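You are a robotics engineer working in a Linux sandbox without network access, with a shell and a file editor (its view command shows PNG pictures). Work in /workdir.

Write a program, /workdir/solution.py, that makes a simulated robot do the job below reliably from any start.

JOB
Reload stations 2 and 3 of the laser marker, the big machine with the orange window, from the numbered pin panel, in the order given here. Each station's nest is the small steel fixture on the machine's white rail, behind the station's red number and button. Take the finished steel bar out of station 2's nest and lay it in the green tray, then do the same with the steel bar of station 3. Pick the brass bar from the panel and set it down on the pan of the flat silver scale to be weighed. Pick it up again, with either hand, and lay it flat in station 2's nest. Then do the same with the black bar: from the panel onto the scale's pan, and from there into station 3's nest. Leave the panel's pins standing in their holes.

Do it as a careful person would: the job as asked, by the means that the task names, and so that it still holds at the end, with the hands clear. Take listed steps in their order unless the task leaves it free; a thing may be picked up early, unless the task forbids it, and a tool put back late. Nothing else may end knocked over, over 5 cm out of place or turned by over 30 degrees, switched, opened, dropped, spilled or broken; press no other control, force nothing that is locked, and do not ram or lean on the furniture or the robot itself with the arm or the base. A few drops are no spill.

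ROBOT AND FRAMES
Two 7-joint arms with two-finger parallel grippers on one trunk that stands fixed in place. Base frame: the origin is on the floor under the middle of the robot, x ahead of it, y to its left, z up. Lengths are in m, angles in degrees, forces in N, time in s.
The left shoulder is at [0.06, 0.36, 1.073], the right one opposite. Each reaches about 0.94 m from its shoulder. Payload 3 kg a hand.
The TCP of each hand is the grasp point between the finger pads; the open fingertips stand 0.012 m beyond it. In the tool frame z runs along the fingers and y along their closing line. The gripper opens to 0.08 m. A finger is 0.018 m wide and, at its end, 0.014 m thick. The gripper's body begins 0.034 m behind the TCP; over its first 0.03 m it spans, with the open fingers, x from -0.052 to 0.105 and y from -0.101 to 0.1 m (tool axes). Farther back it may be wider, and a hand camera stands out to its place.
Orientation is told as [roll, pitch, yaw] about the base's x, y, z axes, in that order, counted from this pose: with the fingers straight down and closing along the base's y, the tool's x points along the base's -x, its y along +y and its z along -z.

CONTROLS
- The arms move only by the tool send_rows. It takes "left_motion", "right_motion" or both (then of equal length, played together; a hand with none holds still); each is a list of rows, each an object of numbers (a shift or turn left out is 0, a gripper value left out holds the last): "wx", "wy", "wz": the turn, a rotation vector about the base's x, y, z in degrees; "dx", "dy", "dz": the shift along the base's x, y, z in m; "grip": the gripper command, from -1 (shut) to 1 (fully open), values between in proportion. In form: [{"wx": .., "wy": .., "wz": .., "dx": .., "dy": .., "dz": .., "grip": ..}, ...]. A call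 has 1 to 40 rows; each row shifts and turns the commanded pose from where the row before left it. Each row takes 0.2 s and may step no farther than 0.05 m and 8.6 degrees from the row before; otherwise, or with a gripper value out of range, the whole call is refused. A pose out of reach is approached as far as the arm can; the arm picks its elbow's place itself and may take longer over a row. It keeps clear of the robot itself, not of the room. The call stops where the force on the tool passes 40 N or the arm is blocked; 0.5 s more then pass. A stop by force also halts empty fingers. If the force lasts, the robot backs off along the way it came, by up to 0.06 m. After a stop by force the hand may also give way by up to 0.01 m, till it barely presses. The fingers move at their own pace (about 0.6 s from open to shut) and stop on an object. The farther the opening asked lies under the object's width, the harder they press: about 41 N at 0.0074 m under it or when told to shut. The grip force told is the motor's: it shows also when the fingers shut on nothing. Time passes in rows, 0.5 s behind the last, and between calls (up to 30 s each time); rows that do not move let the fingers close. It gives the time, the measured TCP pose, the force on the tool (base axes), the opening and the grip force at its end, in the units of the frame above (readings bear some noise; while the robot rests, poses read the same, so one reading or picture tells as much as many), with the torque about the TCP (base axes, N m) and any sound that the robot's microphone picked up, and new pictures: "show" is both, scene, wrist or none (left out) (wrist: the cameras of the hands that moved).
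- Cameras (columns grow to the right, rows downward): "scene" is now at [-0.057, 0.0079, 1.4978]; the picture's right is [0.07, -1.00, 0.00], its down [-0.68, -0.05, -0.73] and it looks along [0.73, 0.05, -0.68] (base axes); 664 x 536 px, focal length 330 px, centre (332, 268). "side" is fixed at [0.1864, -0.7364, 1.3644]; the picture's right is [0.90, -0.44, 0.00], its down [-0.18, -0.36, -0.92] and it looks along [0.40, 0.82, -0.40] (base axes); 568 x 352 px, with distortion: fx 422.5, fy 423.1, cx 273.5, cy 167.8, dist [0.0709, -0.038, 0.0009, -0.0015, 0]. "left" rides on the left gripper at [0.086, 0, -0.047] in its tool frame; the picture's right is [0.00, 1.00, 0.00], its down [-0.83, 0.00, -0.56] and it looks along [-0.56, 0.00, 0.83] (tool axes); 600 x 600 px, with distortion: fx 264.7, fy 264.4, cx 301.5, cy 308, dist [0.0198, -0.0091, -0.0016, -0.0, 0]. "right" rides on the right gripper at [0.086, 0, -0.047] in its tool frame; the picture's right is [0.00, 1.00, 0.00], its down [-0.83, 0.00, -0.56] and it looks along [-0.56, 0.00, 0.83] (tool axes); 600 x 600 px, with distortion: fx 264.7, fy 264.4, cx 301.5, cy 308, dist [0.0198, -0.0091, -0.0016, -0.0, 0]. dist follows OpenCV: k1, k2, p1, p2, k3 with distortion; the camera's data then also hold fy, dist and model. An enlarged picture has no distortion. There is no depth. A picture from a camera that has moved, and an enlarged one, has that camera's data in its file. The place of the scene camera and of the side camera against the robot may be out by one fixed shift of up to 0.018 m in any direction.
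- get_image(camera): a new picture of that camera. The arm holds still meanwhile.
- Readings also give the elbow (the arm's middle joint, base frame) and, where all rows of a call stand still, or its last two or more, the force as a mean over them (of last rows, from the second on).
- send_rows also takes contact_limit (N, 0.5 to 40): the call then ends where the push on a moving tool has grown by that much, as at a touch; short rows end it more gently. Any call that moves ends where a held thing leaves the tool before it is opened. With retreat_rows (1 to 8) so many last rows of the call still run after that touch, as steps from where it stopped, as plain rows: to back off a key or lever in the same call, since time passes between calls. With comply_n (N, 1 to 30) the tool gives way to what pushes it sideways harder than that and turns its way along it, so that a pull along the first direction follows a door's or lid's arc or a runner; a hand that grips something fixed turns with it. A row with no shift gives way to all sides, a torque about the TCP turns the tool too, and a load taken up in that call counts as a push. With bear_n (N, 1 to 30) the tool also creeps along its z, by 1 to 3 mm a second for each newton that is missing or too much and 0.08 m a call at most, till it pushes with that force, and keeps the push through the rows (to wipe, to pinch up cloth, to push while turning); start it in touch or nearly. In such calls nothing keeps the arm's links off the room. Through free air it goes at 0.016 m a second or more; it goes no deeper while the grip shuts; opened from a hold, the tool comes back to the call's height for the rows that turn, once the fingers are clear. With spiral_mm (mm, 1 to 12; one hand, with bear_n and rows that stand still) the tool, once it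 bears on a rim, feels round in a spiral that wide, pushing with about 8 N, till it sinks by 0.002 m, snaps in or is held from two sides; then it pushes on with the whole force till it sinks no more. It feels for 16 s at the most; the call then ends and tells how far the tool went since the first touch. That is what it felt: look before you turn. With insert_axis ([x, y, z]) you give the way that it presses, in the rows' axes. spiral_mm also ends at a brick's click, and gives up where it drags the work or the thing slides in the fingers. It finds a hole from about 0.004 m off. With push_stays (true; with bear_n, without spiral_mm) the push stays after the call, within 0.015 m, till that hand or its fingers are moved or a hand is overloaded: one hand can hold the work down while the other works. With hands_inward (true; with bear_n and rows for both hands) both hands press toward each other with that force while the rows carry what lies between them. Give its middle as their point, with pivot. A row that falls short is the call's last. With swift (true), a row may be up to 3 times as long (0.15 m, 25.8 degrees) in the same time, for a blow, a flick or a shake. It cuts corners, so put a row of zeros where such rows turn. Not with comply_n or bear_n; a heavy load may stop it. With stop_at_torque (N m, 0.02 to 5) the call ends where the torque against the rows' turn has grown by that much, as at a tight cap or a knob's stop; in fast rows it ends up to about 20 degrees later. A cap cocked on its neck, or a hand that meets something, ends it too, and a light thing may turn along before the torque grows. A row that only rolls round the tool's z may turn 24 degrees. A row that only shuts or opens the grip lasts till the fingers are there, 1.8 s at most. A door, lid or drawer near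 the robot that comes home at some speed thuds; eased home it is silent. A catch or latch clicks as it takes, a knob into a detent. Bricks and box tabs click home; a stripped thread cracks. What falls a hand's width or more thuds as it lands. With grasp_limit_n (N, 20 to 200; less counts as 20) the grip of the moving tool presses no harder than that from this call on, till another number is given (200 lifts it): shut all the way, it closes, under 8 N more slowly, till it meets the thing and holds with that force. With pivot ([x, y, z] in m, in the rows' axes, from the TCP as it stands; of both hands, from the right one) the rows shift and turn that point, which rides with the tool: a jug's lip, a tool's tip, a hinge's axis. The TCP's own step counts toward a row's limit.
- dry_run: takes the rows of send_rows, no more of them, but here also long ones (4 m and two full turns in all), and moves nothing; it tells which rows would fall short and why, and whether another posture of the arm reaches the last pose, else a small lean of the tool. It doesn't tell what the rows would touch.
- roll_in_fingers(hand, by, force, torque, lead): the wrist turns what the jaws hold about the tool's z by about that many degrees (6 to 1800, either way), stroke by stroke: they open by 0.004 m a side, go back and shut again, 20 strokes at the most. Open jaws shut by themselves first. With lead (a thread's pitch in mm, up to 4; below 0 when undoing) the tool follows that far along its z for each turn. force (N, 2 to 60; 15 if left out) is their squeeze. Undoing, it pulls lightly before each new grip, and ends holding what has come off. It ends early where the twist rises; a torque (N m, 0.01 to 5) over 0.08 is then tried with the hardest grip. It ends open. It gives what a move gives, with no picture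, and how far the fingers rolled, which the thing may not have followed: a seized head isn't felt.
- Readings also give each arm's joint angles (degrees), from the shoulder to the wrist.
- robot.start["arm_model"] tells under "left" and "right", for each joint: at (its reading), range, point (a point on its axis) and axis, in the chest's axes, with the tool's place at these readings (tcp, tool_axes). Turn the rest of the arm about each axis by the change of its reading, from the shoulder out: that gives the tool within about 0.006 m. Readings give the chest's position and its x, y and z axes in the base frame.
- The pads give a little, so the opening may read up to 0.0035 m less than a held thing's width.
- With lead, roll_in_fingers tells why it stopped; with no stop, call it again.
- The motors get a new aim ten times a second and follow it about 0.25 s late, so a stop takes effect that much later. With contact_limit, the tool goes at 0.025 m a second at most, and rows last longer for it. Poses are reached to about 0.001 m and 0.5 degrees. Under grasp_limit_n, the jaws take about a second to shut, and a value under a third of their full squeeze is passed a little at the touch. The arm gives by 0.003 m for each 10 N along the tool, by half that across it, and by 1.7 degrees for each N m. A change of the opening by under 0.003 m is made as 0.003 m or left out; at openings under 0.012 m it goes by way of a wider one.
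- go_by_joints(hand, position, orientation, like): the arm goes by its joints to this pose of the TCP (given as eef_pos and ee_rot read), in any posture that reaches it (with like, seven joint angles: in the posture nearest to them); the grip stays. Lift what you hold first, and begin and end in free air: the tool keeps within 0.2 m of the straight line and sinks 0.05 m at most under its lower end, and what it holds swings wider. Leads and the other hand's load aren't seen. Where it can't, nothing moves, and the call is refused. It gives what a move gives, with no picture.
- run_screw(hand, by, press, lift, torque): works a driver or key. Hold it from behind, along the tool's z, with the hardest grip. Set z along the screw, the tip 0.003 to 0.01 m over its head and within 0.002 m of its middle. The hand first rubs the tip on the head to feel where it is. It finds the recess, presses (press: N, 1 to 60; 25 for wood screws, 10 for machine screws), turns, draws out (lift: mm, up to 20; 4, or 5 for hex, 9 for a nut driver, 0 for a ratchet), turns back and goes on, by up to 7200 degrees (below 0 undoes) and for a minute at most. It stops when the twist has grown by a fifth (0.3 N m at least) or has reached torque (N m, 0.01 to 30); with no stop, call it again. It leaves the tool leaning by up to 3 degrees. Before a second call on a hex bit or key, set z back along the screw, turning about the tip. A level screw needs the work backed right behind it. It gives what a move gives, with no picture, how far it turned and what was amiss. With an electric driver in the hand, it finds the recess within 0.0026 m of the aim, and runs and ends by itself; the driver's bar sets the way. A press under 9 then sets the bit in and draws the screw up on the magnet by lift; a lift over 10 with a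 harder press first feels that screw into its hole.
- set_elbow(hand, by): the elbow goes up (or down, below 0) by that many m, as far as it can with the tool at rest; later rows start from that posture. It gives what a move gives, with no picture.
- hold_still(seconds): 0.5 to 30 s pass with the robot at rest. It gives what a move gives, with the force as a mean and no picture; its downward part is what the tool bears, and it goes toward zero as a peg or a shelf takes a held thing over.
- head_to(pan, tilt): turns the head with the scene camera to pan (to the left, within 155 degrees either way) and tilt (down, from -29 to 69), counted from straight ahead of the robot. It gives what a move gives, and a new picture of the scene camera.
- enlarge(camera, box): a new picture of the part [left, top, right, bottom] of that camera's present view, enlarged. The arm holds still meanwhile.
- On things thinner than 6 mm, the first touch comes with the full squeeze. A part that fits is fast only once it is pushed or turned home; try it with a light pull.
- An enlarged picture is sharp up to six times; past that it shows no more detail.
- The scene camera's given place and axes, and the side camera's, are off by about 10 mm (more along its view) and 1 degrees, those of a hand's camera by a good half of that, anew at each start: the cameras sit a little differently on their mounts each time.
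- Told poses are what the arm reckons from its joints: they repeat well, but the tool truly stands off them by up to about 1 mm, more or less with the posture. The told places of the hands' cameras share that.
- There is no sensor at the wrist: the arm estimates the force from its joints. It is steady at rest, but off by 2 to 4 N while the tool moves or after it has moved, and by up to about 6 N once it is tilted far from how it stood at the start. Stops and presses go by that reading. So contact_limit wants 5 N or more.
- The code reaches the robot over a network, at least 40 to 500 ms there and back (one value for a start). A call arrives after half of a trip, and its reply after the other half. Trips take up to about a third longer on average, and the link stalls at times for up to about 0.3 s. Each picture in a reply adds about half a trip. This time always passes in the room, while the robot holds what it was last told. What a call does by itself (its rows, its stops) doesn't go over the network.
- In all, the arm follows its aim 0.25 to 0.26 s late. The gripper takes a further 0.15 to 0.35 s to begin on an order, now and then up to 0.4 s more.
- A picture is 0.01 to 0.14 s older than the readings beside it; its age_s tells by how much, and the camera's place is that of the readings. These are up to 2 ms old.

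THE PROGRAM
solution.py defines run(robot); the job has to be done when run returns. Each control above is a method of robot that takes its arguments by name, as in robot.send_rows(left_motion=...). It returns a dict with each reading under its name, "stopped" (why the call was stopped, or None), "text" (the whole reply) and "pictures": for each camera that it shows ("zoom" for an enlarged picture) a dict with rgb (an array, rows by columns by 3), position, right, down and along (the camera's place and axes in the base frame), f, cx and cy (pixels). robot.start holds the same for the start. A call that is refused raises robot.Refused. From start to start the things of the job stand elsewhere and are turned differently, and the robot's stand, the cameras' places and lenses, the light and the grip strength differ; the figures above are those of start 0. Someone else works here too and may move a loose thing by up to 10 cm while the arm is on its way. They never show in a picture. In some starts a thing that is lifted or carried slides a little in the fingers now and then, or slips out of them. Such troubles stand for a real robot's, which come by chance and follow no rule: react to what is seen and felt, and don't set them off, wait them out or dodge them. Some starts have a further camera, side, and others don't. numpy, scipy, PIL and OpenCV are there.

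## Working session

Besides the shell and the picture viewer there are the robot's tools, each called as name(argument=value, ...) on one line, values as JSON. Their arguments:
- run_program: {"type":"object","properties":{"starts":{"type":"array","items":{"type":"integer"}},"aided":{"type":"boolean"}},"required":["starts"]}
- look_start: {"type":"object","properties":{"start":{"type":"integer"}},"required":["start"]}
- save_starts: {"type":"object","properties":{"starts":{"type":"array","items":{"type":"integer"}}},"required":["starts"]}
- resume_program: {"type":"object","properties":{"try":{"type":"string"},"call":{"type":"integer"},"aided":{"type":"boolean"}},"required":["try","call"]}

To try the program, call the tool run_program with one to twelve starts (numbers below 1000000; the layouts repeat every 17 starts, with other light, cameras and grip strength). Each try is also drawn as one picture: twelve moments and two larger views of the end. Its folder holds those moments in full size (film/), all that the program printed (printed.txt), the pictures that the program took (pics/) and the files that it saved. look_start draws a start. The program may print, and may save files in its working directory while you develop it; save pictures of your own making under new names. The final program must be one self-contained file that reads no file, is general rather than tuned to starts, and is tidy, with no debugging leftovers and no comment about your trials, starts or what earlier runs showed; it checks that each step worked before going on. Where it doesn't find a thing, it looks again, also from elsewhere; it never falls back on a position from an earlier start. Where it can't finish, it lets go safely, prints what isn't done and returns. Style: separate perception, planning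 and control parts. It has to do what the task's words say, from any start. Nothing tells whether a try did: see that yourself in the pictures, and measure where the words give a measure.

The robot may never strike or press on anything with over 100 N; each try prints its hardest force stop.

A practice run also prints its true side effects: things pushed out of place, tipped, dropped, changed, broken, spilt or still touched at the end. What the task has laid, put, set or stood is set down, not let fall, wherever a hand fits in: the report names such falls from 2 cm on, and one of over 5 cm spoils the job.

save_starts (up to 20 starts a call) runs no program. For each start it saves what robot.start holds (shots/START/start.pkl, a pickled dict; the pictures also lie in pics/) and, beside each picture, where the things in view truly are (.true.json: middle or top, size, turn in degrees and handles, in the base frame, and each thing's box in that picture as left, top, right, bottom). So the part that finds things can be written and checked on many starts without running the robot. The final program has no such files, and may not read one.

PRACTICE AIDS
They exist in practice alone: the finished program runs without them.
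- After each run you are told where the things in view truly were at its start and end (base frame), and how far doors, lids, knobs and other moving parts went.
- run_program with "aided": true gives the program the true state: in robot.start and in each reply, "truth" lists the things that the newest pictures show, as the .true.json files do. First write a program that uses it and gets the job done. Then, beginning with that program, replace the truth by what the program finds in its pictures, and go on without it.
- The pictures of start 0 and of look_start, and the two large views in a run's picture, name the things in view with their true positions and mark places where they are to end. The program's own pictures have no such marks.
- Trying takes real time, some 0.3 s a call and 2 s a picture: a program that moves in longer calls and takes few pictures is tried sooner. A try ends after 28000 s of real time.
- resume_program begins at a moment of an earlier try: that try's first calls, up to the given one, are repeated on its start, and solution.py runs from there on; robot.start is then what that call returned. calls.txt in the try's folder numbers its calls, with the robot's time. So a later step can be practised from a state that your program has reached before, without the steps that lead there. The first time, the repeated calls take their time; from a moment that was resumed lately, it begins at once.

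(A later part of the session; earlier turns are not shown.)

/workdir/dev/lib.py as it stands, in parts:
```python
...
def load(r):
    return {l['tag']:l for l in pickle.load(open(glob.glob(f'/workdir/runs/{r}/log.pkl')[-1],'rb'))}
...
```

run_program(starts=[63,64,65,66,67,1068,2069,3070,4071,5072])

```text
start 63: the program ran to its end; ended at 268 s after 218 calls; force stops 0; side effects: none; picture: runs/025_start63/film.png
truly, at the start (base frame, m): steel bar middle [0.858, -0.16, 0.921], turned 135.0 degrees; done tray top [0.375, 0.105, 0.88], turned 135.0 degrees; steel bar middle [0.681, -0.337, 0.921], turned 135.0 degrees; brass bar middle [0.722, 0.388, 0.965], turned 135.0 degrees; parts scale pan top [0.554, 0.174, 0.894], turned -135.0 degrees; station two nest top [0.858, -0.16, 0.918], turned 135.0 degrees; black aluminium bar middle [0.672, 0.439, 0.965], turned 135.0 degrees; station three nest top [0.681, -0.337, 0.918], turned 135.0 degrees; locating pin middle [0.646, 0.428, 0.963], turned 135.0 degrees; locating pin middle [0.661, 0.413, 0.963], turned 135.0 degrees; locating pin middle [0.696, 0.378, 0.963], turned 135.0 degrees; locating pin middle [0.683, 0.465, 0.963], turned 135.0 degrees; locating pin middle [0.711, 0.362, 0.963], turned 135.0 degrees; locating pin middle [0.698, 0.45, 0.963], turned 135.0 degrees; locating pin middle [0.733, 0.415, 0.963], turned 135.0 degrees; locating pin middle [0.748, 0.399, 0.963], turned 135.0 degrees
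truly, at the end (base frame, m): steel bar middle [0.352, 0.13, 0.883], turned 135.0 degrees; done tray top [0.376, 0.105, 0.88], turned 135.0 degrees; steel bar middle [0.402, 0.079, 0.883], turned 133.0 degrees; brass bar middle [0.859, -0.16, 0.921], turned 135.0 degrees; parts scale pan top [0.554, 0.174, 0.894], turned -135.0 degrees; station two nest top [0.858, -0.16, 0.918], turned 135.0 degrees; black aluminium bar middle [0.682, -0.337, 0.921], turned 135.0 degrees; station three nest top [0.681, -0.337, 0.918], turned 135.0 degrees; station three button flap middle [0.613, -0.282, 0.893], turned to -0.0 degrees (shut 0.0, open 115.0); station three start button middle [0.618, -0.287, 0.891], slid to -0.0 (shut 0.0, open 0.004); locating pin middle [0.646, 0.428, 0.963], turned 135.0 degrees; locating pin middle [0.661, 0.413, 0.963], turned 135.0 degrees; station four button flap middle [0.436, -0.459, 0.893], turned to -0.0 degrees (shut 0.0, open 115.0); station four start button middle [0.441, -0.464, 0.891], slid to -0.0 (shut 0.0, open 0.004); locating pin middle [0.683, 0.465, 0.963], turned 135.0 degrees; station three upper jaw middle [0.732, -0.388, 0.931], slid to -0.0 (shut 0.0, open 0.004)
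truly, parts that move: station three upper jaw slides from 0 (shut) to 4 (open) mm: -0 at the start, -0 to -0 on the way, -0 at the end; station three button flap turns from 0 (shut) to 115 (open) degrees: -0 at the start, -0 to -0 on the way, -0 at the end; station three start button slides from 0 (shut) to 4 (open) mm: -0 at the start, -0 to -0 on the way, -0 at the end; station four button flap turns from 0 (shut) to 115 (open) degrees: -0 at the start, -0 to -0 on the way, -0 at the end; station four start button slides from 0 (shut) to 4 (open) mm: -0 at the start, -0 to -0 on the way, -0 at the end; station two upper jaw slides from 0 (shut) to 4 (open) mm: -0 at the start, -0 to -0 on the way, -0 at the end; station two lower jaw slides from 0 (shut) to 4 (open) mm: -0 at the start, -0 to -0 on the way, -0 at the end; station two start button slides from 0 (shut) to 4 (open) mm: -0 at the start, -0 to -0 on the way, -0 at the end

start 64: the program ran to its end; ended at 300 s after 277 calls; force stops 0; side effects: none; picture: runs/025_start64/film.png
truly, at the start (base frame, m): steel bar middle [0.787, -0.16, 0.921], turned 135.0 degrees; done tray top [0.295, 0.115, 0.879], turned 135.0 degrees; steel bar middle [0.61, -0.337, 0.921], turned 135.0 degrees; brass bar middle [0.652, 0.388, 0.965], turned 135.0 degrees; parts scale pan top [0.474, 0.184, 0.894], turned -135.0 degrees; station two nest top [0.787, -0.16, 0.918], turned 135.0 degrees; black aluminium bar middle [0.601, 0.439, 0.965], turned 135.0 degrees; station three nest top [0.61, -0.337, 0.918], turned 135.0 degrees; locating pin middle [0.626, 0.378, 0.963], turned 135.0 degrees; locating pin middle [0.641, 0.362, 0.963], turned 135.0 degrees; locating pin middle [0.59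, 0.413, 0.963], turned 135.0 degrees; locating pin middle [0.575, 0.428, 0.963], turned 135.0 degrees; locating pin middle [0.676, 0.327, 0.963], turned 135.0 degrees; locating pin middle [0.662, 0.415, 0.963], turned 135.0 degrees; locating pin middle [0.678, 0.399, 0.963], turned 135.0 degrees; locating pin middle [0.627, 0.45, 0.963], turned 135.0 degrees
truly, at the end (base frame, m): steel bar middle [0.273, 0.141, 0.882], turned 137.0 degrees; done tray top [0.295, 0.115, 0.879], turned 135.0 degrees; steel bar middle [0.321, 0.092, 0.882], turned 135.0 degrees; brass bar middle [0.788, -0.161, 0.921], turned 135.0 degrees; parts scale pan top [0.474, 0.184, 0.894], turned -135.0 degrees; station two nest top [0.787, -0.16, 0.918], turned 135.0 degrees; black aluminium bar middle [0.61, -0.337, 0.921], turned 135.0 degrees; station three nest top [0.61, -0.337, 0.918], turned 135.0 degrees; locating pin middle [0.575, 0.428, 0.963], turned 135.0 degrees; locating pin middle [0.59, 0.413, 0.963], turned 135.0 degrees; station three button flap middle [0.542, -0.282, 0.893], turned to -0.0 degrees (shut 0.0, open 115.0); station three start button middle [0.547, -0.287, 0.891], slid to -0.0 (shut 0.0, open 0.004); locating pin middle [0.612, 0.465, 0.963], turned 135.0 degrees; station three upper jaw middle [0.661, -0.388, 0.931], slid to -0.0 (shut 0.0, open 0.004); locating pin middle [0.627, 0.45, 0.963], turned 135.0 degrees; locating pin middle [0.626, 0.378, 0.963], turned 135.0 degrees
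truly, parts that move: station three upper jaw slides from 0 (shut) to 4 (open) mm: -0 at the start, -0 to -0 on the way, -0 at the end; station three button flap turns from 0 (shut) to 115 (open) degrees: -0 at the start, -0 to -0 on the way, -0 at the end; station three start button slides from 0 (shut) to 4 (open) mm: -0 at the start, -0 to -0 on the way, -0 at the end; station two upper jaw slides from 0 (shut) to 4 (open) mm: -0 at the start, -0 to -0 on the way, -0 at the end; station two lower jaw slides from 0 (shut) to 4 (open) mm: -0 at the start, -0 to -0 on the way, -0 at the end; station two start button slides from 0 (shut) to 4 (open) mm: -0 at the start, -0 to -0 on the way, -0 at the end; station two button flap turns from 0 (shut) to 115 (open) degrees: -0 at the start, -0 to -0 on the way, -0 at the end; station two swivel head turns from 0 (shut) to 180 (open) degrees: 0 at the start, 0 to 0 on the way, 0 at the end

start 65: the program ran to its end; ended at 287 s after 217 calls; force stops 0; side effects: none; picture: runs/025_start65/film.png
truly, at the start (base frame, m): steel bar middle [0.858, -0.231, 0.921], turned 135.0 degrees; done tray top [0.351, 0.059, 0.879], turned 135.0 degrees; steel bar middle [0.681, -0.408, 0.921], turned 135.0 degrees; brass bar middle [0.722, 0.318, 0.965], turned 135.0 degrees; parts scale pan top [0.53, 0.127, 0.894], turned -135.0 degrees; station two nest top [0.858, -0.231, 0.918], turned 135.0 degrees; black aluminium bar middle [0.672, 0.368, 0.965], turned 135.0 degrees; station three nest top [0.681, -0.408, 0.918], turned 135.0 degrees; locating pin middle [0.646, 0.357, 0.963], turned 135.0 degrees; locating pin middle [0.661, 0.342, 0.963], turned 135.0 degrees; locating pin middle [0.683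, 0.394, 0.963], turned 135.0 degrees; locating pin middle [0.698, 0.379, 0.963], turned 135.0 degrees; locating pin middle [0.696, 0.307, 0.963], turned 135.0 degrees; locating pin middle [0.711, 0.292, 0.963], turned 135.0 degrees; locating pin middle [0.733, 0.344, 0.963], turned 135.0 degrees; locating pin middle [0.748, 0.329, 0.963], turned 135.0 degrees
truly, at the end (base frame, m): steel bar middle [0.329, 0.084, 0.882], turned 135.0 degrees; done tray top [0.352, 0.059, 0.879], turned 135.0 degrees; steel bar middle [0.379, 0.033, 0.882], turned 134.0 degrees; brass bar middle [0.859, -0.23, 0.921], turned 135.0 degrees; parts scale pan top [0.53, 0.127, 0.894], turned -135.0 degrees; station two nest top [0.858, -0.231, 0.918], turned 135.0 degrees; black aluminium bar middle [0.681, -0.408, 0.921], turned 135.0 degrees; station three nest top [0.681, -0.408, 0.918], turned 135.0 degrees; station three button flap middle [0.613, -0.353, 0.893], turned to -0.0 degrees (shut 0.0, open 115.0); station three start button middle [0.618, -0.358, 0.891], slid to -0.0 (shut 0.0, open 0.004); locating pin middle [0.646, 0.357, 0.963], turned 135.0 degrees; locating pin middle [0.661, 0.342, 0.963], turned 135.0 degrees; locating pin middle [0.683, 0.394, 0.963], turned 135.0 degrees; locating pin middle [0.698, 0.379, 0.963], turned 135.0 degrees; station three upper jaw middle [0.732, -0.459, 0.931], slid to -0.0 (shut 0.0, open 0.004); station four button flap middle [0.436, -0.529, 0.893], turned to -0.0 degrees (shut 0.0, open 115.0)
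truly, parts that move: station three button flap turns from 0 (shut) to 115 (open) degrees: -0 at the start, -0 to -0 on the way, -0 at the end; station three start button slides from 0 (shut) to 4 (open) mm: -0 at the start, -0 to -0 on the way, -0 at the end; station three upper jaw slides from 0 (shut) to 4 (open) mm: -0 at the start, -0 to -0 on the way, -0 at the end; station four button flap turns from 0 (shut) to 115 (open) degrees: -0 at the start, -0 to -0 on the way, -0 at the end; station two upper jaw slides from 0 (shut) to 4 (open) mm: -0 at the start, -0 to -0 on the way, -0 at the end; station two lower jaw slides from 0 (shut) to 4 (open) mm: -0 at the start, -0 to -0 on the way, -0 at the end; station two start button slides from 0 (shut) to 4 (open) mm: -0 at the start, -0 to -0 on the way, -0 at the end; station two button flap turns from 0 (shut) to 115 (open) degrees: -0 at the start, -0 to -0 on the way, -0 at the end

start 66: the program ran to its end; ended at 344 s after 249 calls; force stops 0; side effects: none; picture: runs/025_start66/film.png
truly, at the start (base frame, m): steel bar middle [0.858, -0.231, 0.921], turned 135.0 degrees; done tray top [0.455, -0.069, 0.879], turned 135.0 degrees; steel bar middle [0.681, -0.408, 0.921], turned 135.0 degrees; brass bar middle [0.722, 0.318, 0.965], turned 135.0 degrees; parts scale pan top [0.636, 0.002, 0.894], turned -134.0 degrees; station two nest top [0.858, -0.231, 0.918], turned 135.0 degrees; black aluminium bar middle [0.672, 0.368, 0.965], turned 135.0 degrees; station three nest top [0.681, -0.408, 0.918], turned 135.0 degrees; locating pin middle [0.646, 0.357, 0.963], turned 135.0 degrees; locating pin middle [0.661, 0.342, 0.963], turned 135.0 degrees; locating pin middle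 [0.696, 0.307, 0.963], turned 135.0 degrees; locating pin middle [0.711, 0.292, 0.963], turned 135.0 degrees; locating pin middle [0.683, 0.394, 0.963], turned 135.0 degrees; locating pin middle [0.698, 0.379, 0.963], turned 135.0 degrees; locating pin middle [0.747, 0.256, 0.963], turned 135.0 degrees; locating pin middle [0.733, 0.344, 0.963], turned 135.0 degrees
truly, at the end (base frame, m): steel bar middle [0.43, -0.043, 0.882], turned 135.0 degrees; done tray top [0.455, -0.069, 0.879], turned 135.0 degrees; steel bar middle [0.48, -0.093, 0.882], turned 124.0 degrees; brass bar middle [0.858, -0.231, 0.921], turned 135.0 degrees; parts scale pan top [0.636, 0.002, 0.894], turned -134.0 degrees; station two nest top [0.858, -0.231, 0.918], turned 135.0 degrees; black aluminium bar middle [0.682, -0.408, 0.921], turned 135.0 degrees; station three nest top [0.681, -0.408, 0.918], turned 135.0 degrees; station three button flap middle [0.613, -0.353, 0.893], turned to -0.0 degrees (shut 0.0, open 115.0); station three start button middle [0.618, -0.358, 0.891], slid to -0.0 (shut 0.0, open 0.004); locating pin middle [0.646, 0.357, 0.963], turned 135.0 degrees; locating pin middle [0.661, 0.342, 0.963], turned 135.0 degrees; locating pin middle [0.683, 0.394, 0.963], turned 135.0 degrees; locating pin middle [0.698, 0.379, 0.963], turned 135.0 degrees; station three upper jaw middle [0.732, -0.459, 0.931], slid to -0.0 (shut 0.0, open 0.004); station four button flap middle [0.436, -0.529, 0.893], turned to -0.0 degrees (shut 0.0, open 115.0)
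truly, parts that move: station three button flap turns from 0 (shut) to 115 (open) degrees: -0 at the start, -0 to -0 on the way, -0 at the end; station three start button slides from 0 (shut) to 4 (open) mm: -0 at the start, -0 to -0 on the way, -0 at the end; station three upper jaw slides from 0 (shut) to 4 (open) mm: -0 at the start, -0 to -0 on the way, -0 at the end; station four button flap turns from 0 (shut) to 115 (open) degrees: -0 at the start, -0 to -0 on the way, -0 at the end; station two upper jaw slides from 0 (shut) to 4 (open) mm: -0 at the start, -0 to -0 on the way, -0 at the end; station two lower jaw slides from 0 (shut) to 4 (open) mm: -0 at the start, -0 to -0 on the way, -0 at the end; station two start button slides from 0 (shut) to 4 (open) mm: -0 at the start, -0 to -0 on the way, -0 at the end; station two button flap turns from 0 (shut) to 115 (open) degrees: -0 at the start, -0 to -0 on the way, -0 at the end

start 67: the program ran to its end; ended at 238 s after 220 calls; force stops 0; side effects: none; picture: runs/025_start67/film.png
truly, at the start (base frame, m): steel bar middle [0.823, -0.196, 0.921], turned 135.0 degrees; done tray top [0.422, -0.03, 0.879], turned 135.0 degrees; steel bar middle [0.646, -0.372, 0.921], turned 135.0 degrees; brass bar middle [0.687, 0.353, 0.965], turned 135.0 degrees; parts scale pan top [0.601, 0.038, 0.894], turned -135.0 degrees; station two nest top [0.823, -0.196, 0.918], turned 135.0 degrees; black aluminium bar middle [0.636, 0.404, 0.965], turned 135.0 degrees; station three nest top [0.646, -0.372, 0.918], turned 135.0 degrees; locating pin middle [0.625, 0.378, 0.963], turned 135.0 degrees; locating pin middle [0.61, 0.393, 0.963], turned 135.0 degrees; locating pin middle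 [0.661, 0.342, 0.963], turned 135.0 degrees; locating pin middle [0.676, 0.327, 0.963], turned 135.0 degrees; locating pin middle [0.662, 0.415, 0.963], turned 135.0 degrees; locating pin middle [0.647, 0.43, 0.963], turned 135.0 degrees; locating pin middle [0.698, 0.379, 0.963], turned 135.0 degrees; locating pin middle [0.711, 0.292, 0.963], turned 135.0 degrees
truly, at the end (base frame, m): steel bar middle [0.399, -0.007, 0.882], turned 133.0 degrees; done tray top [0.422, -0.03, 0.879], turned 135.0 degrees; steel bar middle [0.448, -0.054, 0.882], turned 134.0 degrees; brass bar middle [0.823, -0.196, 0.921], turned 135.0 degrees; parts scale pan top [0.601, 0.038, 0.894], turned -135.0 degrees; station two nest top [0.823, -0.196, 0.918], turned 135.0 degrees; black aluminium bar middle [0.646, -0.371, 0.921], turned 135.0 degrees; station three nest top [0.646, -0.372, 0.918], turned 135.0 degrees; station three button flap middle [0.577, -0.317, 0.893], turned to -0.0 degrees (shut 0.0, open 115.0); station three start button middle [0.583, -0.322, 0.891], slid to -0.0 (shut 0.0, open 0.004); locating pin middle [0.61, 0.393, 0.963], turned 135.0 degrees; locating pin middle [0.625, 0.378, 0.963], turned 135.0 degrees; locating pin middle [0.647, 0.43, 0.963], turned 135.0 degrees; locating pin middle [0.662, 0.415, 0.963], turned 135.0 degrees; station three upper jaw middle [0.697, -0.423, 0.931], slid to -0.0 (shut 0.0, open 0.004); locating pin middle [0.661, 0.342, 0.963], turned 135.0 degrees
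truly, parts that move: station three button flap turns from 0 (shut) to 115 (open) degrees: -0 at the start, -0 to -0 on the way, -0 at the end; station three start button slides from 0 (shut) to 4 (open) mm: -0 at the start, -0 to -0 on the way, -0 at the end; station three upper jaw slides from 0 (shut) to 4 (open) mm: -0 at the start, -0 to -0 on the way, -0 at the end; station two upper jaw slides from 0 (shut) to 4 (open) mm: -0 at the start, -0 to -0 on the way, -0 at the end; station two lower jaw slides from 0 (shut) to 4 (open) mm: -0 at the start, -0 to -0 on the way, -0 at the end; station two start button slides from 0 (shut) to 4 (open) mm: -0 at the start, -0 to -0 on the way, -0 at the end; station two button flap turns from 0 (shut) to 115 (open) degrees: -0 at the start, -0 to -0 on the way, -0 at the end; station two swivel head turns from 0 (shut) to 180 (open) degrees: 0 at the start, 0 to 0 on the way, 0 at the end

start 1068: the program ran to its end; ended at 322 s after 236 calls; force stops 0; side effects: none; picture: runs/025_start1068/film.png
truly, at the start (base frame, m): steel bar middle [0.858, -0.231, 0.921], turned 135.0 degrees; done tray top [0.351, 0.059, 0.879], turned 135.0 degrees; steel bar middle [0.681, -0.408, 0.921], turned 135.0 degrees; brass bar middle [0.722, 0.318, 0.965], turned 135.0 degrees; parts scale pan top [0.53, 0.127, 0.894], turned -135.0 degrees; station two nest top [0.858, -0.231, 0.918], turned 135.0 degrees; black aluminium bar middle [0.672, 0.368, 0.965], turned 135.0 degrees; station three nest top [0.681, -0.408, 0.918], turned 135.0 degrees; parts scale tare button middle [0.418, 0.162, 0.894], slid to -0.0 (shut 0.0, open 0.002); locating pin middle [0.646, 0.357, 0.963], turned 135.0 degrees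; locating pin middle [0.661, 0.342, 0.963], turned 135.0 degrees; parts scale middle [0.518, 0.14, 0.885], turned -135.0 degrees; locating pin middle [0.696, 0.307, 0.963], turned 135.0 degrees; locating pin middle [0.711, 0.292, 0.963], turned 135.0 degrees; locating pin middle [0.683, 0.394, 0.963], turned 135.0 degrees; locating pin middle [0.698, 0.379, 0.963], turned 135.0 degrees
truly, at the end (base frame, m): steel bar middle [0.327, 0.085, 0.882], turned 136.0 degrees; done tray top [0.351, 0.059, 0.879], turned 135.0 degrees; steel bar middle [0.376, 0.034, 0.882], turned 137.0 degrees; brass bar middle [0.856, -0.231, 0.921], turned 135.0 degrees; parts scale pan top [0.53, 0.127, 0.894], turned -135.0 degrees; station two nest top [0.858, -0.231, 0.918], turned 135.0 degrees; black aluminium bar middle [0.682, -0.407, 0.921], turned 135.0 degrees; station three nest top [0.681, -0.408, 0.918], turned 135.0 degrees; station three button flap middle [0.613, -0.353, 0.893], turned to -0.0 degrees (shut 0.0, open 115.0); station three start button middle [0.618, -0.358, 0.891], slid to -0.0 (shut 0.0, open 0.004); locating pin middle [0.646, 0.357, 0.963], turned 135.0 degrees; locating pin middle [0.661, 0.342, 0.963], turned 135.0 degrees; locating pin middle [0.683, 0.394, 0.963], turned 135.0 degrees; locating pin middle [0.698, 0.379, 0.963], turned 135.0 degrees; station three upper jaw middle [0.732, -0.459, 0.931], slid to -0.0 (shut 0.0, open 0.004); station four button flap middle [0.436, -0.529, 0.893], turned to -0.0 degrees (shut 0.0, open 115.0)
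truly, parts that move: parts scale tare button slides from 0 (shut) to 2 (open) mm: -0 at the start, -0 to -0 on the way, -0 at the end; station three button flap turns from 0 (shut) to 115 (open) degrees: -0 at the start, -0 to -0 on the way, -0 at the end; station three start button slides from 0 (shut) to 4 (open) mm: -0 at the start, -0 to -0 on the way, -0 at the end; station three upper jaw slides from 0 (shut) to 4 (open) mm: -0 at the start, -0 to -0 on the way, -0 at the end; station four button flap turns from 0 (shut) to 115 (open) degrees: -0 at the start, -0 to -0 on the way, -0 at the end; station two upper jaw slides from 0 (shut) to 4 (open) mm: -0 at the start, -0 to -0 on the way, -0 at the end; station two lower jaw slides from 0 (shut) to 4 (open) mm: -0 at the start, -0 to -0 on the way, -0 at the end; station two start button slides from 0 (shut) to 4 (open) mm: -0 at the start, -0 to -0 on the way, -0 at the end

start 2069: the program ran to its end; ended at 309 s after 227 calls; force stops 0; side effects: none; picture: runs/025_start2069/film.png
truly, at the start (base frame, m): steel bar middle [0.858, -0.16, 0.921], turned 135.0 degrees; done tray top [0.375, 0.105, 0.88], turned 135.0 degrees; steel bar middle [0.681, -0.337, 0.921], turned 135.0 degrees; brass bar middle [0.722, 0.388, 0.965], turned 135.0 degrees; parts scale pan top [0.554, 0.174, 0.894], turned -135.0 degrees; station two nest top [0.858, -0.16, 0.918], turned 135.0 degrees; black aluminium bar middle [0.672, 0.439, 0.965], turned 135.0 degrees; station three nest top [0.681, -0.337, 0.918], turned 135.0 degrees; parts scale tare button middle [0.442, 0.209, 0.894], slid to -0.0 (shut 0.0, open 0.002); locating pin middle [0.646, 0.428, 0.963], turned 135.0 degrees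; locating pin middle [0.661, 0.413, 0.963], turned 135.0 degrees; parts scale middle [0.542, 0.187, 0.885], turned -135.0 degrees; locating pin middle [0.696, 0.378, 0.963], turned 135.0 degrees; locating pin middle [0.711, 0.362, 0.963], turned 135.0 degrees; locating pin middle [0.683, 0.465, 0.963], turned 135.0 degrees; locating pin middle [0.698, 0.45, 0.963], turned 135.0 degrees
truly, at the end (base frame, m): steel bar middle [0.352, 0.131, 0.883], turned 141.0 degrees; done tray top [0.375, 0.105, 0.88], turned 135.0 degrees; steel bar middle [0.401, 0.082, 0.883], turned 135.0 degrees; brass bar middle [0.858, -0.16, 0.921], turned 135.0 degrees; parts scale pan top [0.554, 0.174, 0.894], turned -135.0 degrees; station two nest top [0.858, -0.16, 0.918], turned 135.0 degrees; black aluminium bar middle [0.681, -0.336, 0.921], turned 135.0 degrees; station three nest top [0.681, -0.337, 0.918], turned 135.0 degrees; station three button flap middle [0.613, -0.282, 0.893], turned to -0.0 degrees (shut 0.0, open 115.0); station three start button middle [0.618, -0.287, 0.891], slid to -0.0 (shut 0.0, open 0.004); locating pin middle [0.646, 0.428, 0.963], turned 135.0 degrees; locating pin middle [0.661, 0.413, 0.963], turned 135.0 degrees; station four button flap middle [0.436, -0.459, 0.893], turned to -0.0 degrees (shut 0.0, open 115.0); station four start button middle [0.441, -0.464, 0.891], slid to -0.0 (shut 0.0, open 0.004); locating pin middle [0.683, 0.465, 0.963], turned 135.0 degrees; station three upper jaw middle [0.732, -0.388, 0.931], slid to -0.0 (shut 0.0, open 0.004)
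truly, parts that move: parts scale tare button slides from 0 (shut) to 2 (open) mm: -0 at the start, -0 to -0 on the way, -0 at the end; station three upper jaw slides from 0 (shut) to 4 (open) mm: -0 at the start, -0 to -0 on the way, -0 at the end; station three button flap turns from 0 (shut) to 115 (open) degrees: -0 at the start, -0 to -0 on the way, -0 at the end; station three start button slides from 0 (shut) to 4 (open) mm: -0 at the start, -0 to -0 on the way, -0 at the end; station four button flap turns from 0 (shut) to 115 (open) degrees: -0 at the start, -0 to -0 on the way, -0 at the end; station four start button slides from 0 (shut) to 4 (open) mm: -0 at the start, -0 to -0 on the way, -0 at the end; station two upper jaw slides from 0 (shut) to 4 (open) mm: -0 at the start, -0 to -0 on the way, -0 at the end; station two lower jaw slides from 0 (shut) to 4 (open) mm: -0 at the start, -0 to -0 on the way, -0 at the end

start 3070: the program ran to its end; ended at 337 s after 274 calls; force stops 0; side effects: none; picture: runs/025_start3070/film.png
truly, at the start (base frame, m): steel bar middle [0.823, -0.196, 0.921], turned 135.0 degrees; done tray top [0.332, 0.078, 0.879], turned 135.0 degrees; steel bar middle [0.646, -0.372, 0.921], turned 135.0 degrees; brass bar middle [0.687, 0.353, 0.965], turned 135.0 degrees; parts scale pan top [0.51, 0.147, 0.894], turned -135.0 degrees; station two nest top [0.823, -0.196, 0.918], turned 135.0 degrees; black aluminium bar middle [0.636, 0.404, 0.965], turned 135.0 degrees; station three nest top [0.646, -0.372, 0.918], turned 135.0 degrees; locating pin middle [0.61, 0.393, 0.963], turned 135.0 degrees; locating pin middle [0.625, 0.378, 0.963], turned 135.0 degrees; locating pin middle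 [0.647, 0.43, 0.963], turned 135.0 degrees; locating pin middle [0.662, 0.415, 0.963], turned 135.0 degrees; locating pin middle [0.661, 0.342, 0.963], turned 135.0 degrees; locating pin middle [0.676, 0.327, 0.963], turned 135.0 degrees; locating pin middle [0.698, 0.379, 0.963], turned 135.0 degrees; locating pin middle [0.713, 0.364, 0.963], turned 135.0 degrees
truly, at the end (base frame, m): steel bar middle [0.309, 0.103, 0.882], turned -135.0 degrees; done tray top [0.332, 0.078, 0.879], turned 135.0 degrees; steel bar middle [0.357, 0.056, 0.882], turned 135.0 degrees; brass bar middle [0.822, -0.195, 0.921], turned 135.0 degrees; parts scale pan top [0.51, 0.147, 0.894], turned -135.0 degrees; station two nest top [0.823, -0.196, 0.918], turned 135.0 degrees; black aluminium bar middle [0.647, -0.372, 0.921], turned 135.0 degrees; station three nest top [0.646, -0.372, 0.918], turned 135.0 degrees; station three button flap middle [0.577, -0.317, 0.893], turned to -0.0 degrees (shut 0.0, open 115.0); station three start button middle [0.583, -0.322, 0.891], slid to -0.0 (shut 0.0, open 0.004); locating pin middle [0.61, 0.393, 0.963], turned 135.0 degrees; locating pin middle [0.625, 0.378, 0.963], turned 135.0 degrees; locating pin middle [0.647, 0.43, 0.963], turned 135.0 degrees; locating pin middle [0.662, 0.415, 0.963], turned 135.0 degrees; station three upper jaw middle [0.697, -0.423, 0.931], slid to -0.0 (shut 0.0, open 0.004); locating pin middle [0.661, 0.342, 0.963], turned 135.0 degrees
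truly, parts that move: station three upper jaw slides from 0 (shut) to 4 (open) mm: -0 at the start, -0 to -0 on the way, -0 at the end; station three button flap turns from 0 (shut) to 115 (open) degrees: -0 at the start, -0 to -0 on the way, -0 at the end; station three start button slides from 0 (shut) to 4 (open) mm: -0 at the start, -0 to -0 on the way, -0 at the end; station three lower jaw slides from 0 (shut) to 4 (open) mm: -0 at the start, -0 to -0 on the way, -0 at the end; station two upper jaw slides from 0 (shut) to 4 (open) mm: -0 at the start, -0 to -0 on the way, -0 at the end; station two lower jaw slides from 0 (shut) to 4 (open) mm: -0 at the start, -0 to -0 on the way, -0 at the end; station two start button slides from 0 (shut) to 4 (open) mm: -0 at the start, -0 to -0 on the way, -0 at the end; station two button flap turns from 0 (shut) to 115 (open) degrees: -0 at the start, -0 to -0 on the way, -0 at the end

start 4071: the program ran to its end; ended at 304 s after 231 calls; force stops 0; side effects: none; picture: runs/025_start4071/film.png
truly, at the start (base frame, m): steel bar middle [0.858, -0.16, 0.921], turned 135.0 degrees; done tray top [0.455, 0.003, 0.879], turned 135.0 degrees; steel bar middle [0.681, -0.337, 0.921], turned 135.0 degrees; brass bar middle [0.722, 0.388, 0.965], turned 135.0 degrees; parts scale pan top [0.635, 0.073, 0.894], turned -134.0 degrees; station two nest top [0.858, -0.16, 0.918], turned 135.0 degrees; black aluminium bar middle [0.672, 0.439, 0.965], turned 135.0 degrees; station three nest top [0.681, -0.337, 0.918], turned 135.0 degrees; locating pin middle [0.661, 0.413, 0.963], turned 135.0 degrees; locating pin middle [0.696, 0.378, 0.963], turned 135.0 degrees; locating pin middle [0.646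, 0.428, 0.963], turned 135.0 degrees; locating pin middle [0.711, 0.362, 0.963], turned 135.0 degrees; locating pin middle [0.747, 0.327, 0.963], turned 135.0 degrees; locating pin middle [0.762, 0.312, 0.963], turned 135.0 degrees; locating pin middle [0.698, 0.45, 0.963], turned 135.0 degrees; locating pin middle [0.733, 0.414, 0.963], turned 135.0 degrees
truly, at the end (base frame, m): steel bar middle [0.432, 0.028, 0.882], turned 136.0 degrees; done tray top [0.455, 0.003, 0.879], turned 135.0 degrees; steel bar middle [0.48, -0.023, 0.882], turned 136.0 degrees; brass bar middle [0.859, -0.16, 0.921], turned 135.0 degrees; parts scale pan top [0.635, 0.072, 0.894], turned -134.0 degrees; station two nest top [0.858, -0.16, 0.918], turned 135.0 degrees; black aluminium bar middle [0.682, -0.337, 0.921], turned 135.0 degrees; station three nest top [0.681, -0.337, 0.918], turned 135.0 degrees; station three button flap middle [0.613, -0.282, 0.893], turned to -0.0 degrees (shut 0.0, open 115.0); station three start button middle [0.618, -0.287, 0.891], slid to -0.0 (shut 0.0, open 0.004); locating pin middle [0.646, 0.428, 0.963], turned 135.0 degrees; locating pin middle [0.661, 0.413, 0.963], turned 135.0 degrees; station four button flap middle [0.436, -0.459, 0.893], turned to -0.0 degrees (shut 0.0, open 115.0); station four start button middle [0.441, -0.464, 0.891], slid to -0.0 (shut 0.0, open 0.004); locating pin middle [0.683, 0.465, 0.963], turned 135.0 degrees; station three upper jaw middle [0.732, -0.388, 0.931], slid to -0.0 (shut 0.0, open 0.004)
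truly, parts that move: station three upper jaw slides from 0 (shut) to 4 (open) mm: -0 at the start, -0 to -0 on the way, -0 at the end; station three button flap turns from 0 (shut) to 115 (open) degrees: -0 at the start, -0 to -0 on the way, -0 at the end; station three start button slides from 0 (shut) to 4 (open) mm: -0 at the start, -0 to -0 on the way, -0 at the end; station four button flap turns from 0 (shut) to 115 (open) degrees: -0 at the start, -0 to -0 on the way, -0 at the end; station four start button slides from 0 (shut) to 4 (open) mm: -0 at the start, -0 to -0 on the way, -0 at the end; station two upper jaw slides from 0 (shut) to 4 (open) mm: -0 at the start, -0 to -0 on the way, -0 at the end; station two lower jaw slides from 0 (shut) to 4 (open) mm: -0 at the start, -0 to -0 on the way, -0 at the end; station two start button slides from 0 (shut) to 4 (open) mm: -0 at the start, -0 to -0 on the way, -0 at the end

start 5072: the program ran to its end; ended at 273 s after 241 calls; force stops 0; side effects: none; picture: runs/025_start5072/film.png
truly, at the start (base frame, m): steel bar middle [0.823, -0.196, 0.921], turned 135.0 degrees; done tray top [0.324, 0.086, 0.879], turned 135.0 degrees; steel bar middle [0.646, -0.372, 0.921], turned 135.0 degrees; brass bar middle [0.687, 0.353, 0.965], turned 135.0 degrees; parts scale pan top [0.503, 0.155, 0.894], turned -135.0 degrees; station two nest top [0.823, -0.196, 0.918], turned 135.0 degrees; black aluminium bar middle [0.636, 0.404, 0.965], turned 135.0 degrees; station three nest top [0.646, -0.372, 0.918], turned 135.0 degrees; station two button flap middle [0.754, -0.14, 0.893], turned to -0.0 degrees (shut 0.0, open 115.0); station two start button middle [0.759, -0.146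, 0.891], slid to -0.0 (shut 0.0, open 0.004); locating pin middle [0.61, 0.393, 0.963], turned 135.0 degrees; station three button flap middle [0.577, -0.317, 0.893], turned to -0.0 degrees (shut 0.0, open 115.0); locating pin middle [0.625, 0.378, 0.963], turned 135.0 degrees; station three start button middle [0.583, -0.322, 0.891], slid to -0.0 (shut 0.0, open 0.004); station two upper jaw middle [0.873, -0.247, 0.931], slid to -0.0 (shut 0.0, open 0.004); locating pin middle [0.661, 0.342, 0.963], turned 135.0 degrees
truly, at the end (base frame, m): steel bar middle [0.3, 0.112, 0.882], turned 132.0 degrees; done tray top [0.324, 0.086, 0.879], turned 135.0 degrees; steel bar middle [0.351, 0.06, 0.882], turned 135.0 degrees; brass bar middle [0.822, -0.196, 0.921], turned 135.0 degrees; parts scale pan top [0.503, 0.155, 0.894], turned -135.0 degrees; station two nest top [0.823, -0.196, 0.918], turned 135.0 degrees; black aluminium bar middle [0.647, -0.372, 0.921], turned 135.0 degrees; station three nest top [0.646, -0.372, 0.918], turned 135.0 degrees; station three button flap middle [0.577, -0.317, 0.893], turned to -0.0 degrees (shut 0.0, open 115.0); station three start button middle [0.583, -0.322, 0.891], slid to -0.0 (shut 0.0, open 0.004); locating pin middle [0.61, 0.393, 0.963], turned 135.0 degrees; locating pin middle [0.625, 0.378, 0.963], turned 135.0 degrees; locating pin middle [0.647, 0.43, 0.963], turned 135.0 degrees; locating pin middle [0.662, 0.415, 0.963], turned 135.0 degrees; station three upper jaw middle [0.697, -0.423, 0.931], slid to -0.0 (shut 0.0, open 0.004); locating pin middle [0.661, 0.342, 0.963], turned 135.0 degrees
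truly, parts that move: station two button flap turns from 0 (shut) to 115 (open) degrees: -0 at the start, -0 to -0 on the way, -0 at the end; station two start button slides from 0 (shut) to 4 (open) mm: -0 at the start, -0 to -0 on the way, -0 at the end; station three button flap turns from 0 (shut) to 115 (open) degrees: -0 at the start, -0 to -0 on the way, -0 at the end; station three start button slides from 0 (shut) to 4 (open) mm: -0 at the start, -0 to -0 on the way, -0 at the end; station two upper jaw slides from 0 (shut) to 4 (open) mm: -0 at the start, -0 to -0 on the way, -0 at the end; station three upper jaw slides from 0 (shut) to 4 (open) mm: -0 at the start, -0 to -0 on the way, -0 at the end; station two lower jaw slides from 0 (shut) to 4 (open) mm: -0 at the start, -0 to -0 on the way, -0 at the end; station two swivel head turns from 0 (shut) to 180 (open) degrees: 0 at the start, 0 to 0 on the way, 0 at the end
```

```bash
cd /workdir; cat > /tmp/sheets.py <<'EOF'
import json,glob,os,numpy as np
from PIL import Image,ImageDraw
pans={63:(.554,.174),64:(.474,.184),65:(.53,.127),66:(.636,.002),67:(.601,.038),1068:(.53,.127),2069:(.554,.174),3070:(.51,.147),4071:(.635,.073),5072:(.503,.155)}
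S=150; W=Image.new('RGB',(S*10+50,S*10)); D=ImageDraw.Draw(W)
for r,(s,pan) in enumerate(pans.items()):
    c=0; D.text((2,r*S+60),str(s),fill='yellow')
    for j in sorted(glob.glob(f'runs/025_start{s}/pics/*_zoom.json')):
        d=json.load(open(j)); p=np.array(d['position']); a=np.array(d['along'])
        if p[2]>1.05: continue
        hit=p+a*(0.897-p[2])/a[2]
        if np.linalg.norm(hit[:2]-pan)<.09 and c<10:
            W.paste(Image.open(j[:-4]+'png').convert('RGB').resize((S,S)),(50+c*S,r*S)); c+=1
W.save('pics/weighed.png')
for run in ['025_start64','025_start3070','025_start66','023_start59']:
    fs=sorted(glob.glob(f'runs/{run}/pics/*_zoom.png'))
    fs=[f for f in fs if json.load(open(f[:-3]+'json'))['position'][2]<1.17]
    S2=160; W=Image.new('RGB',(S2*10,S2*((len(fs)+9)//10))); D=ImageDraw.Draw(W)
    for i,f in enumerate(fs):
        W.paste(Image.open(f).convert('RGB').resize((S2,S2)),(S2*(i%10),S2*(i//10))); D.text((S2*(i%10)+2,S2*(i//10)+2),os.path.basename(f)[:3],fill='red')
    W.save(f'pics/seq_{run}.png')
EOF
python3 /tmp/sheets.py; cat runs/025_start*/printed.txt | wc -c
```

```text
0
```

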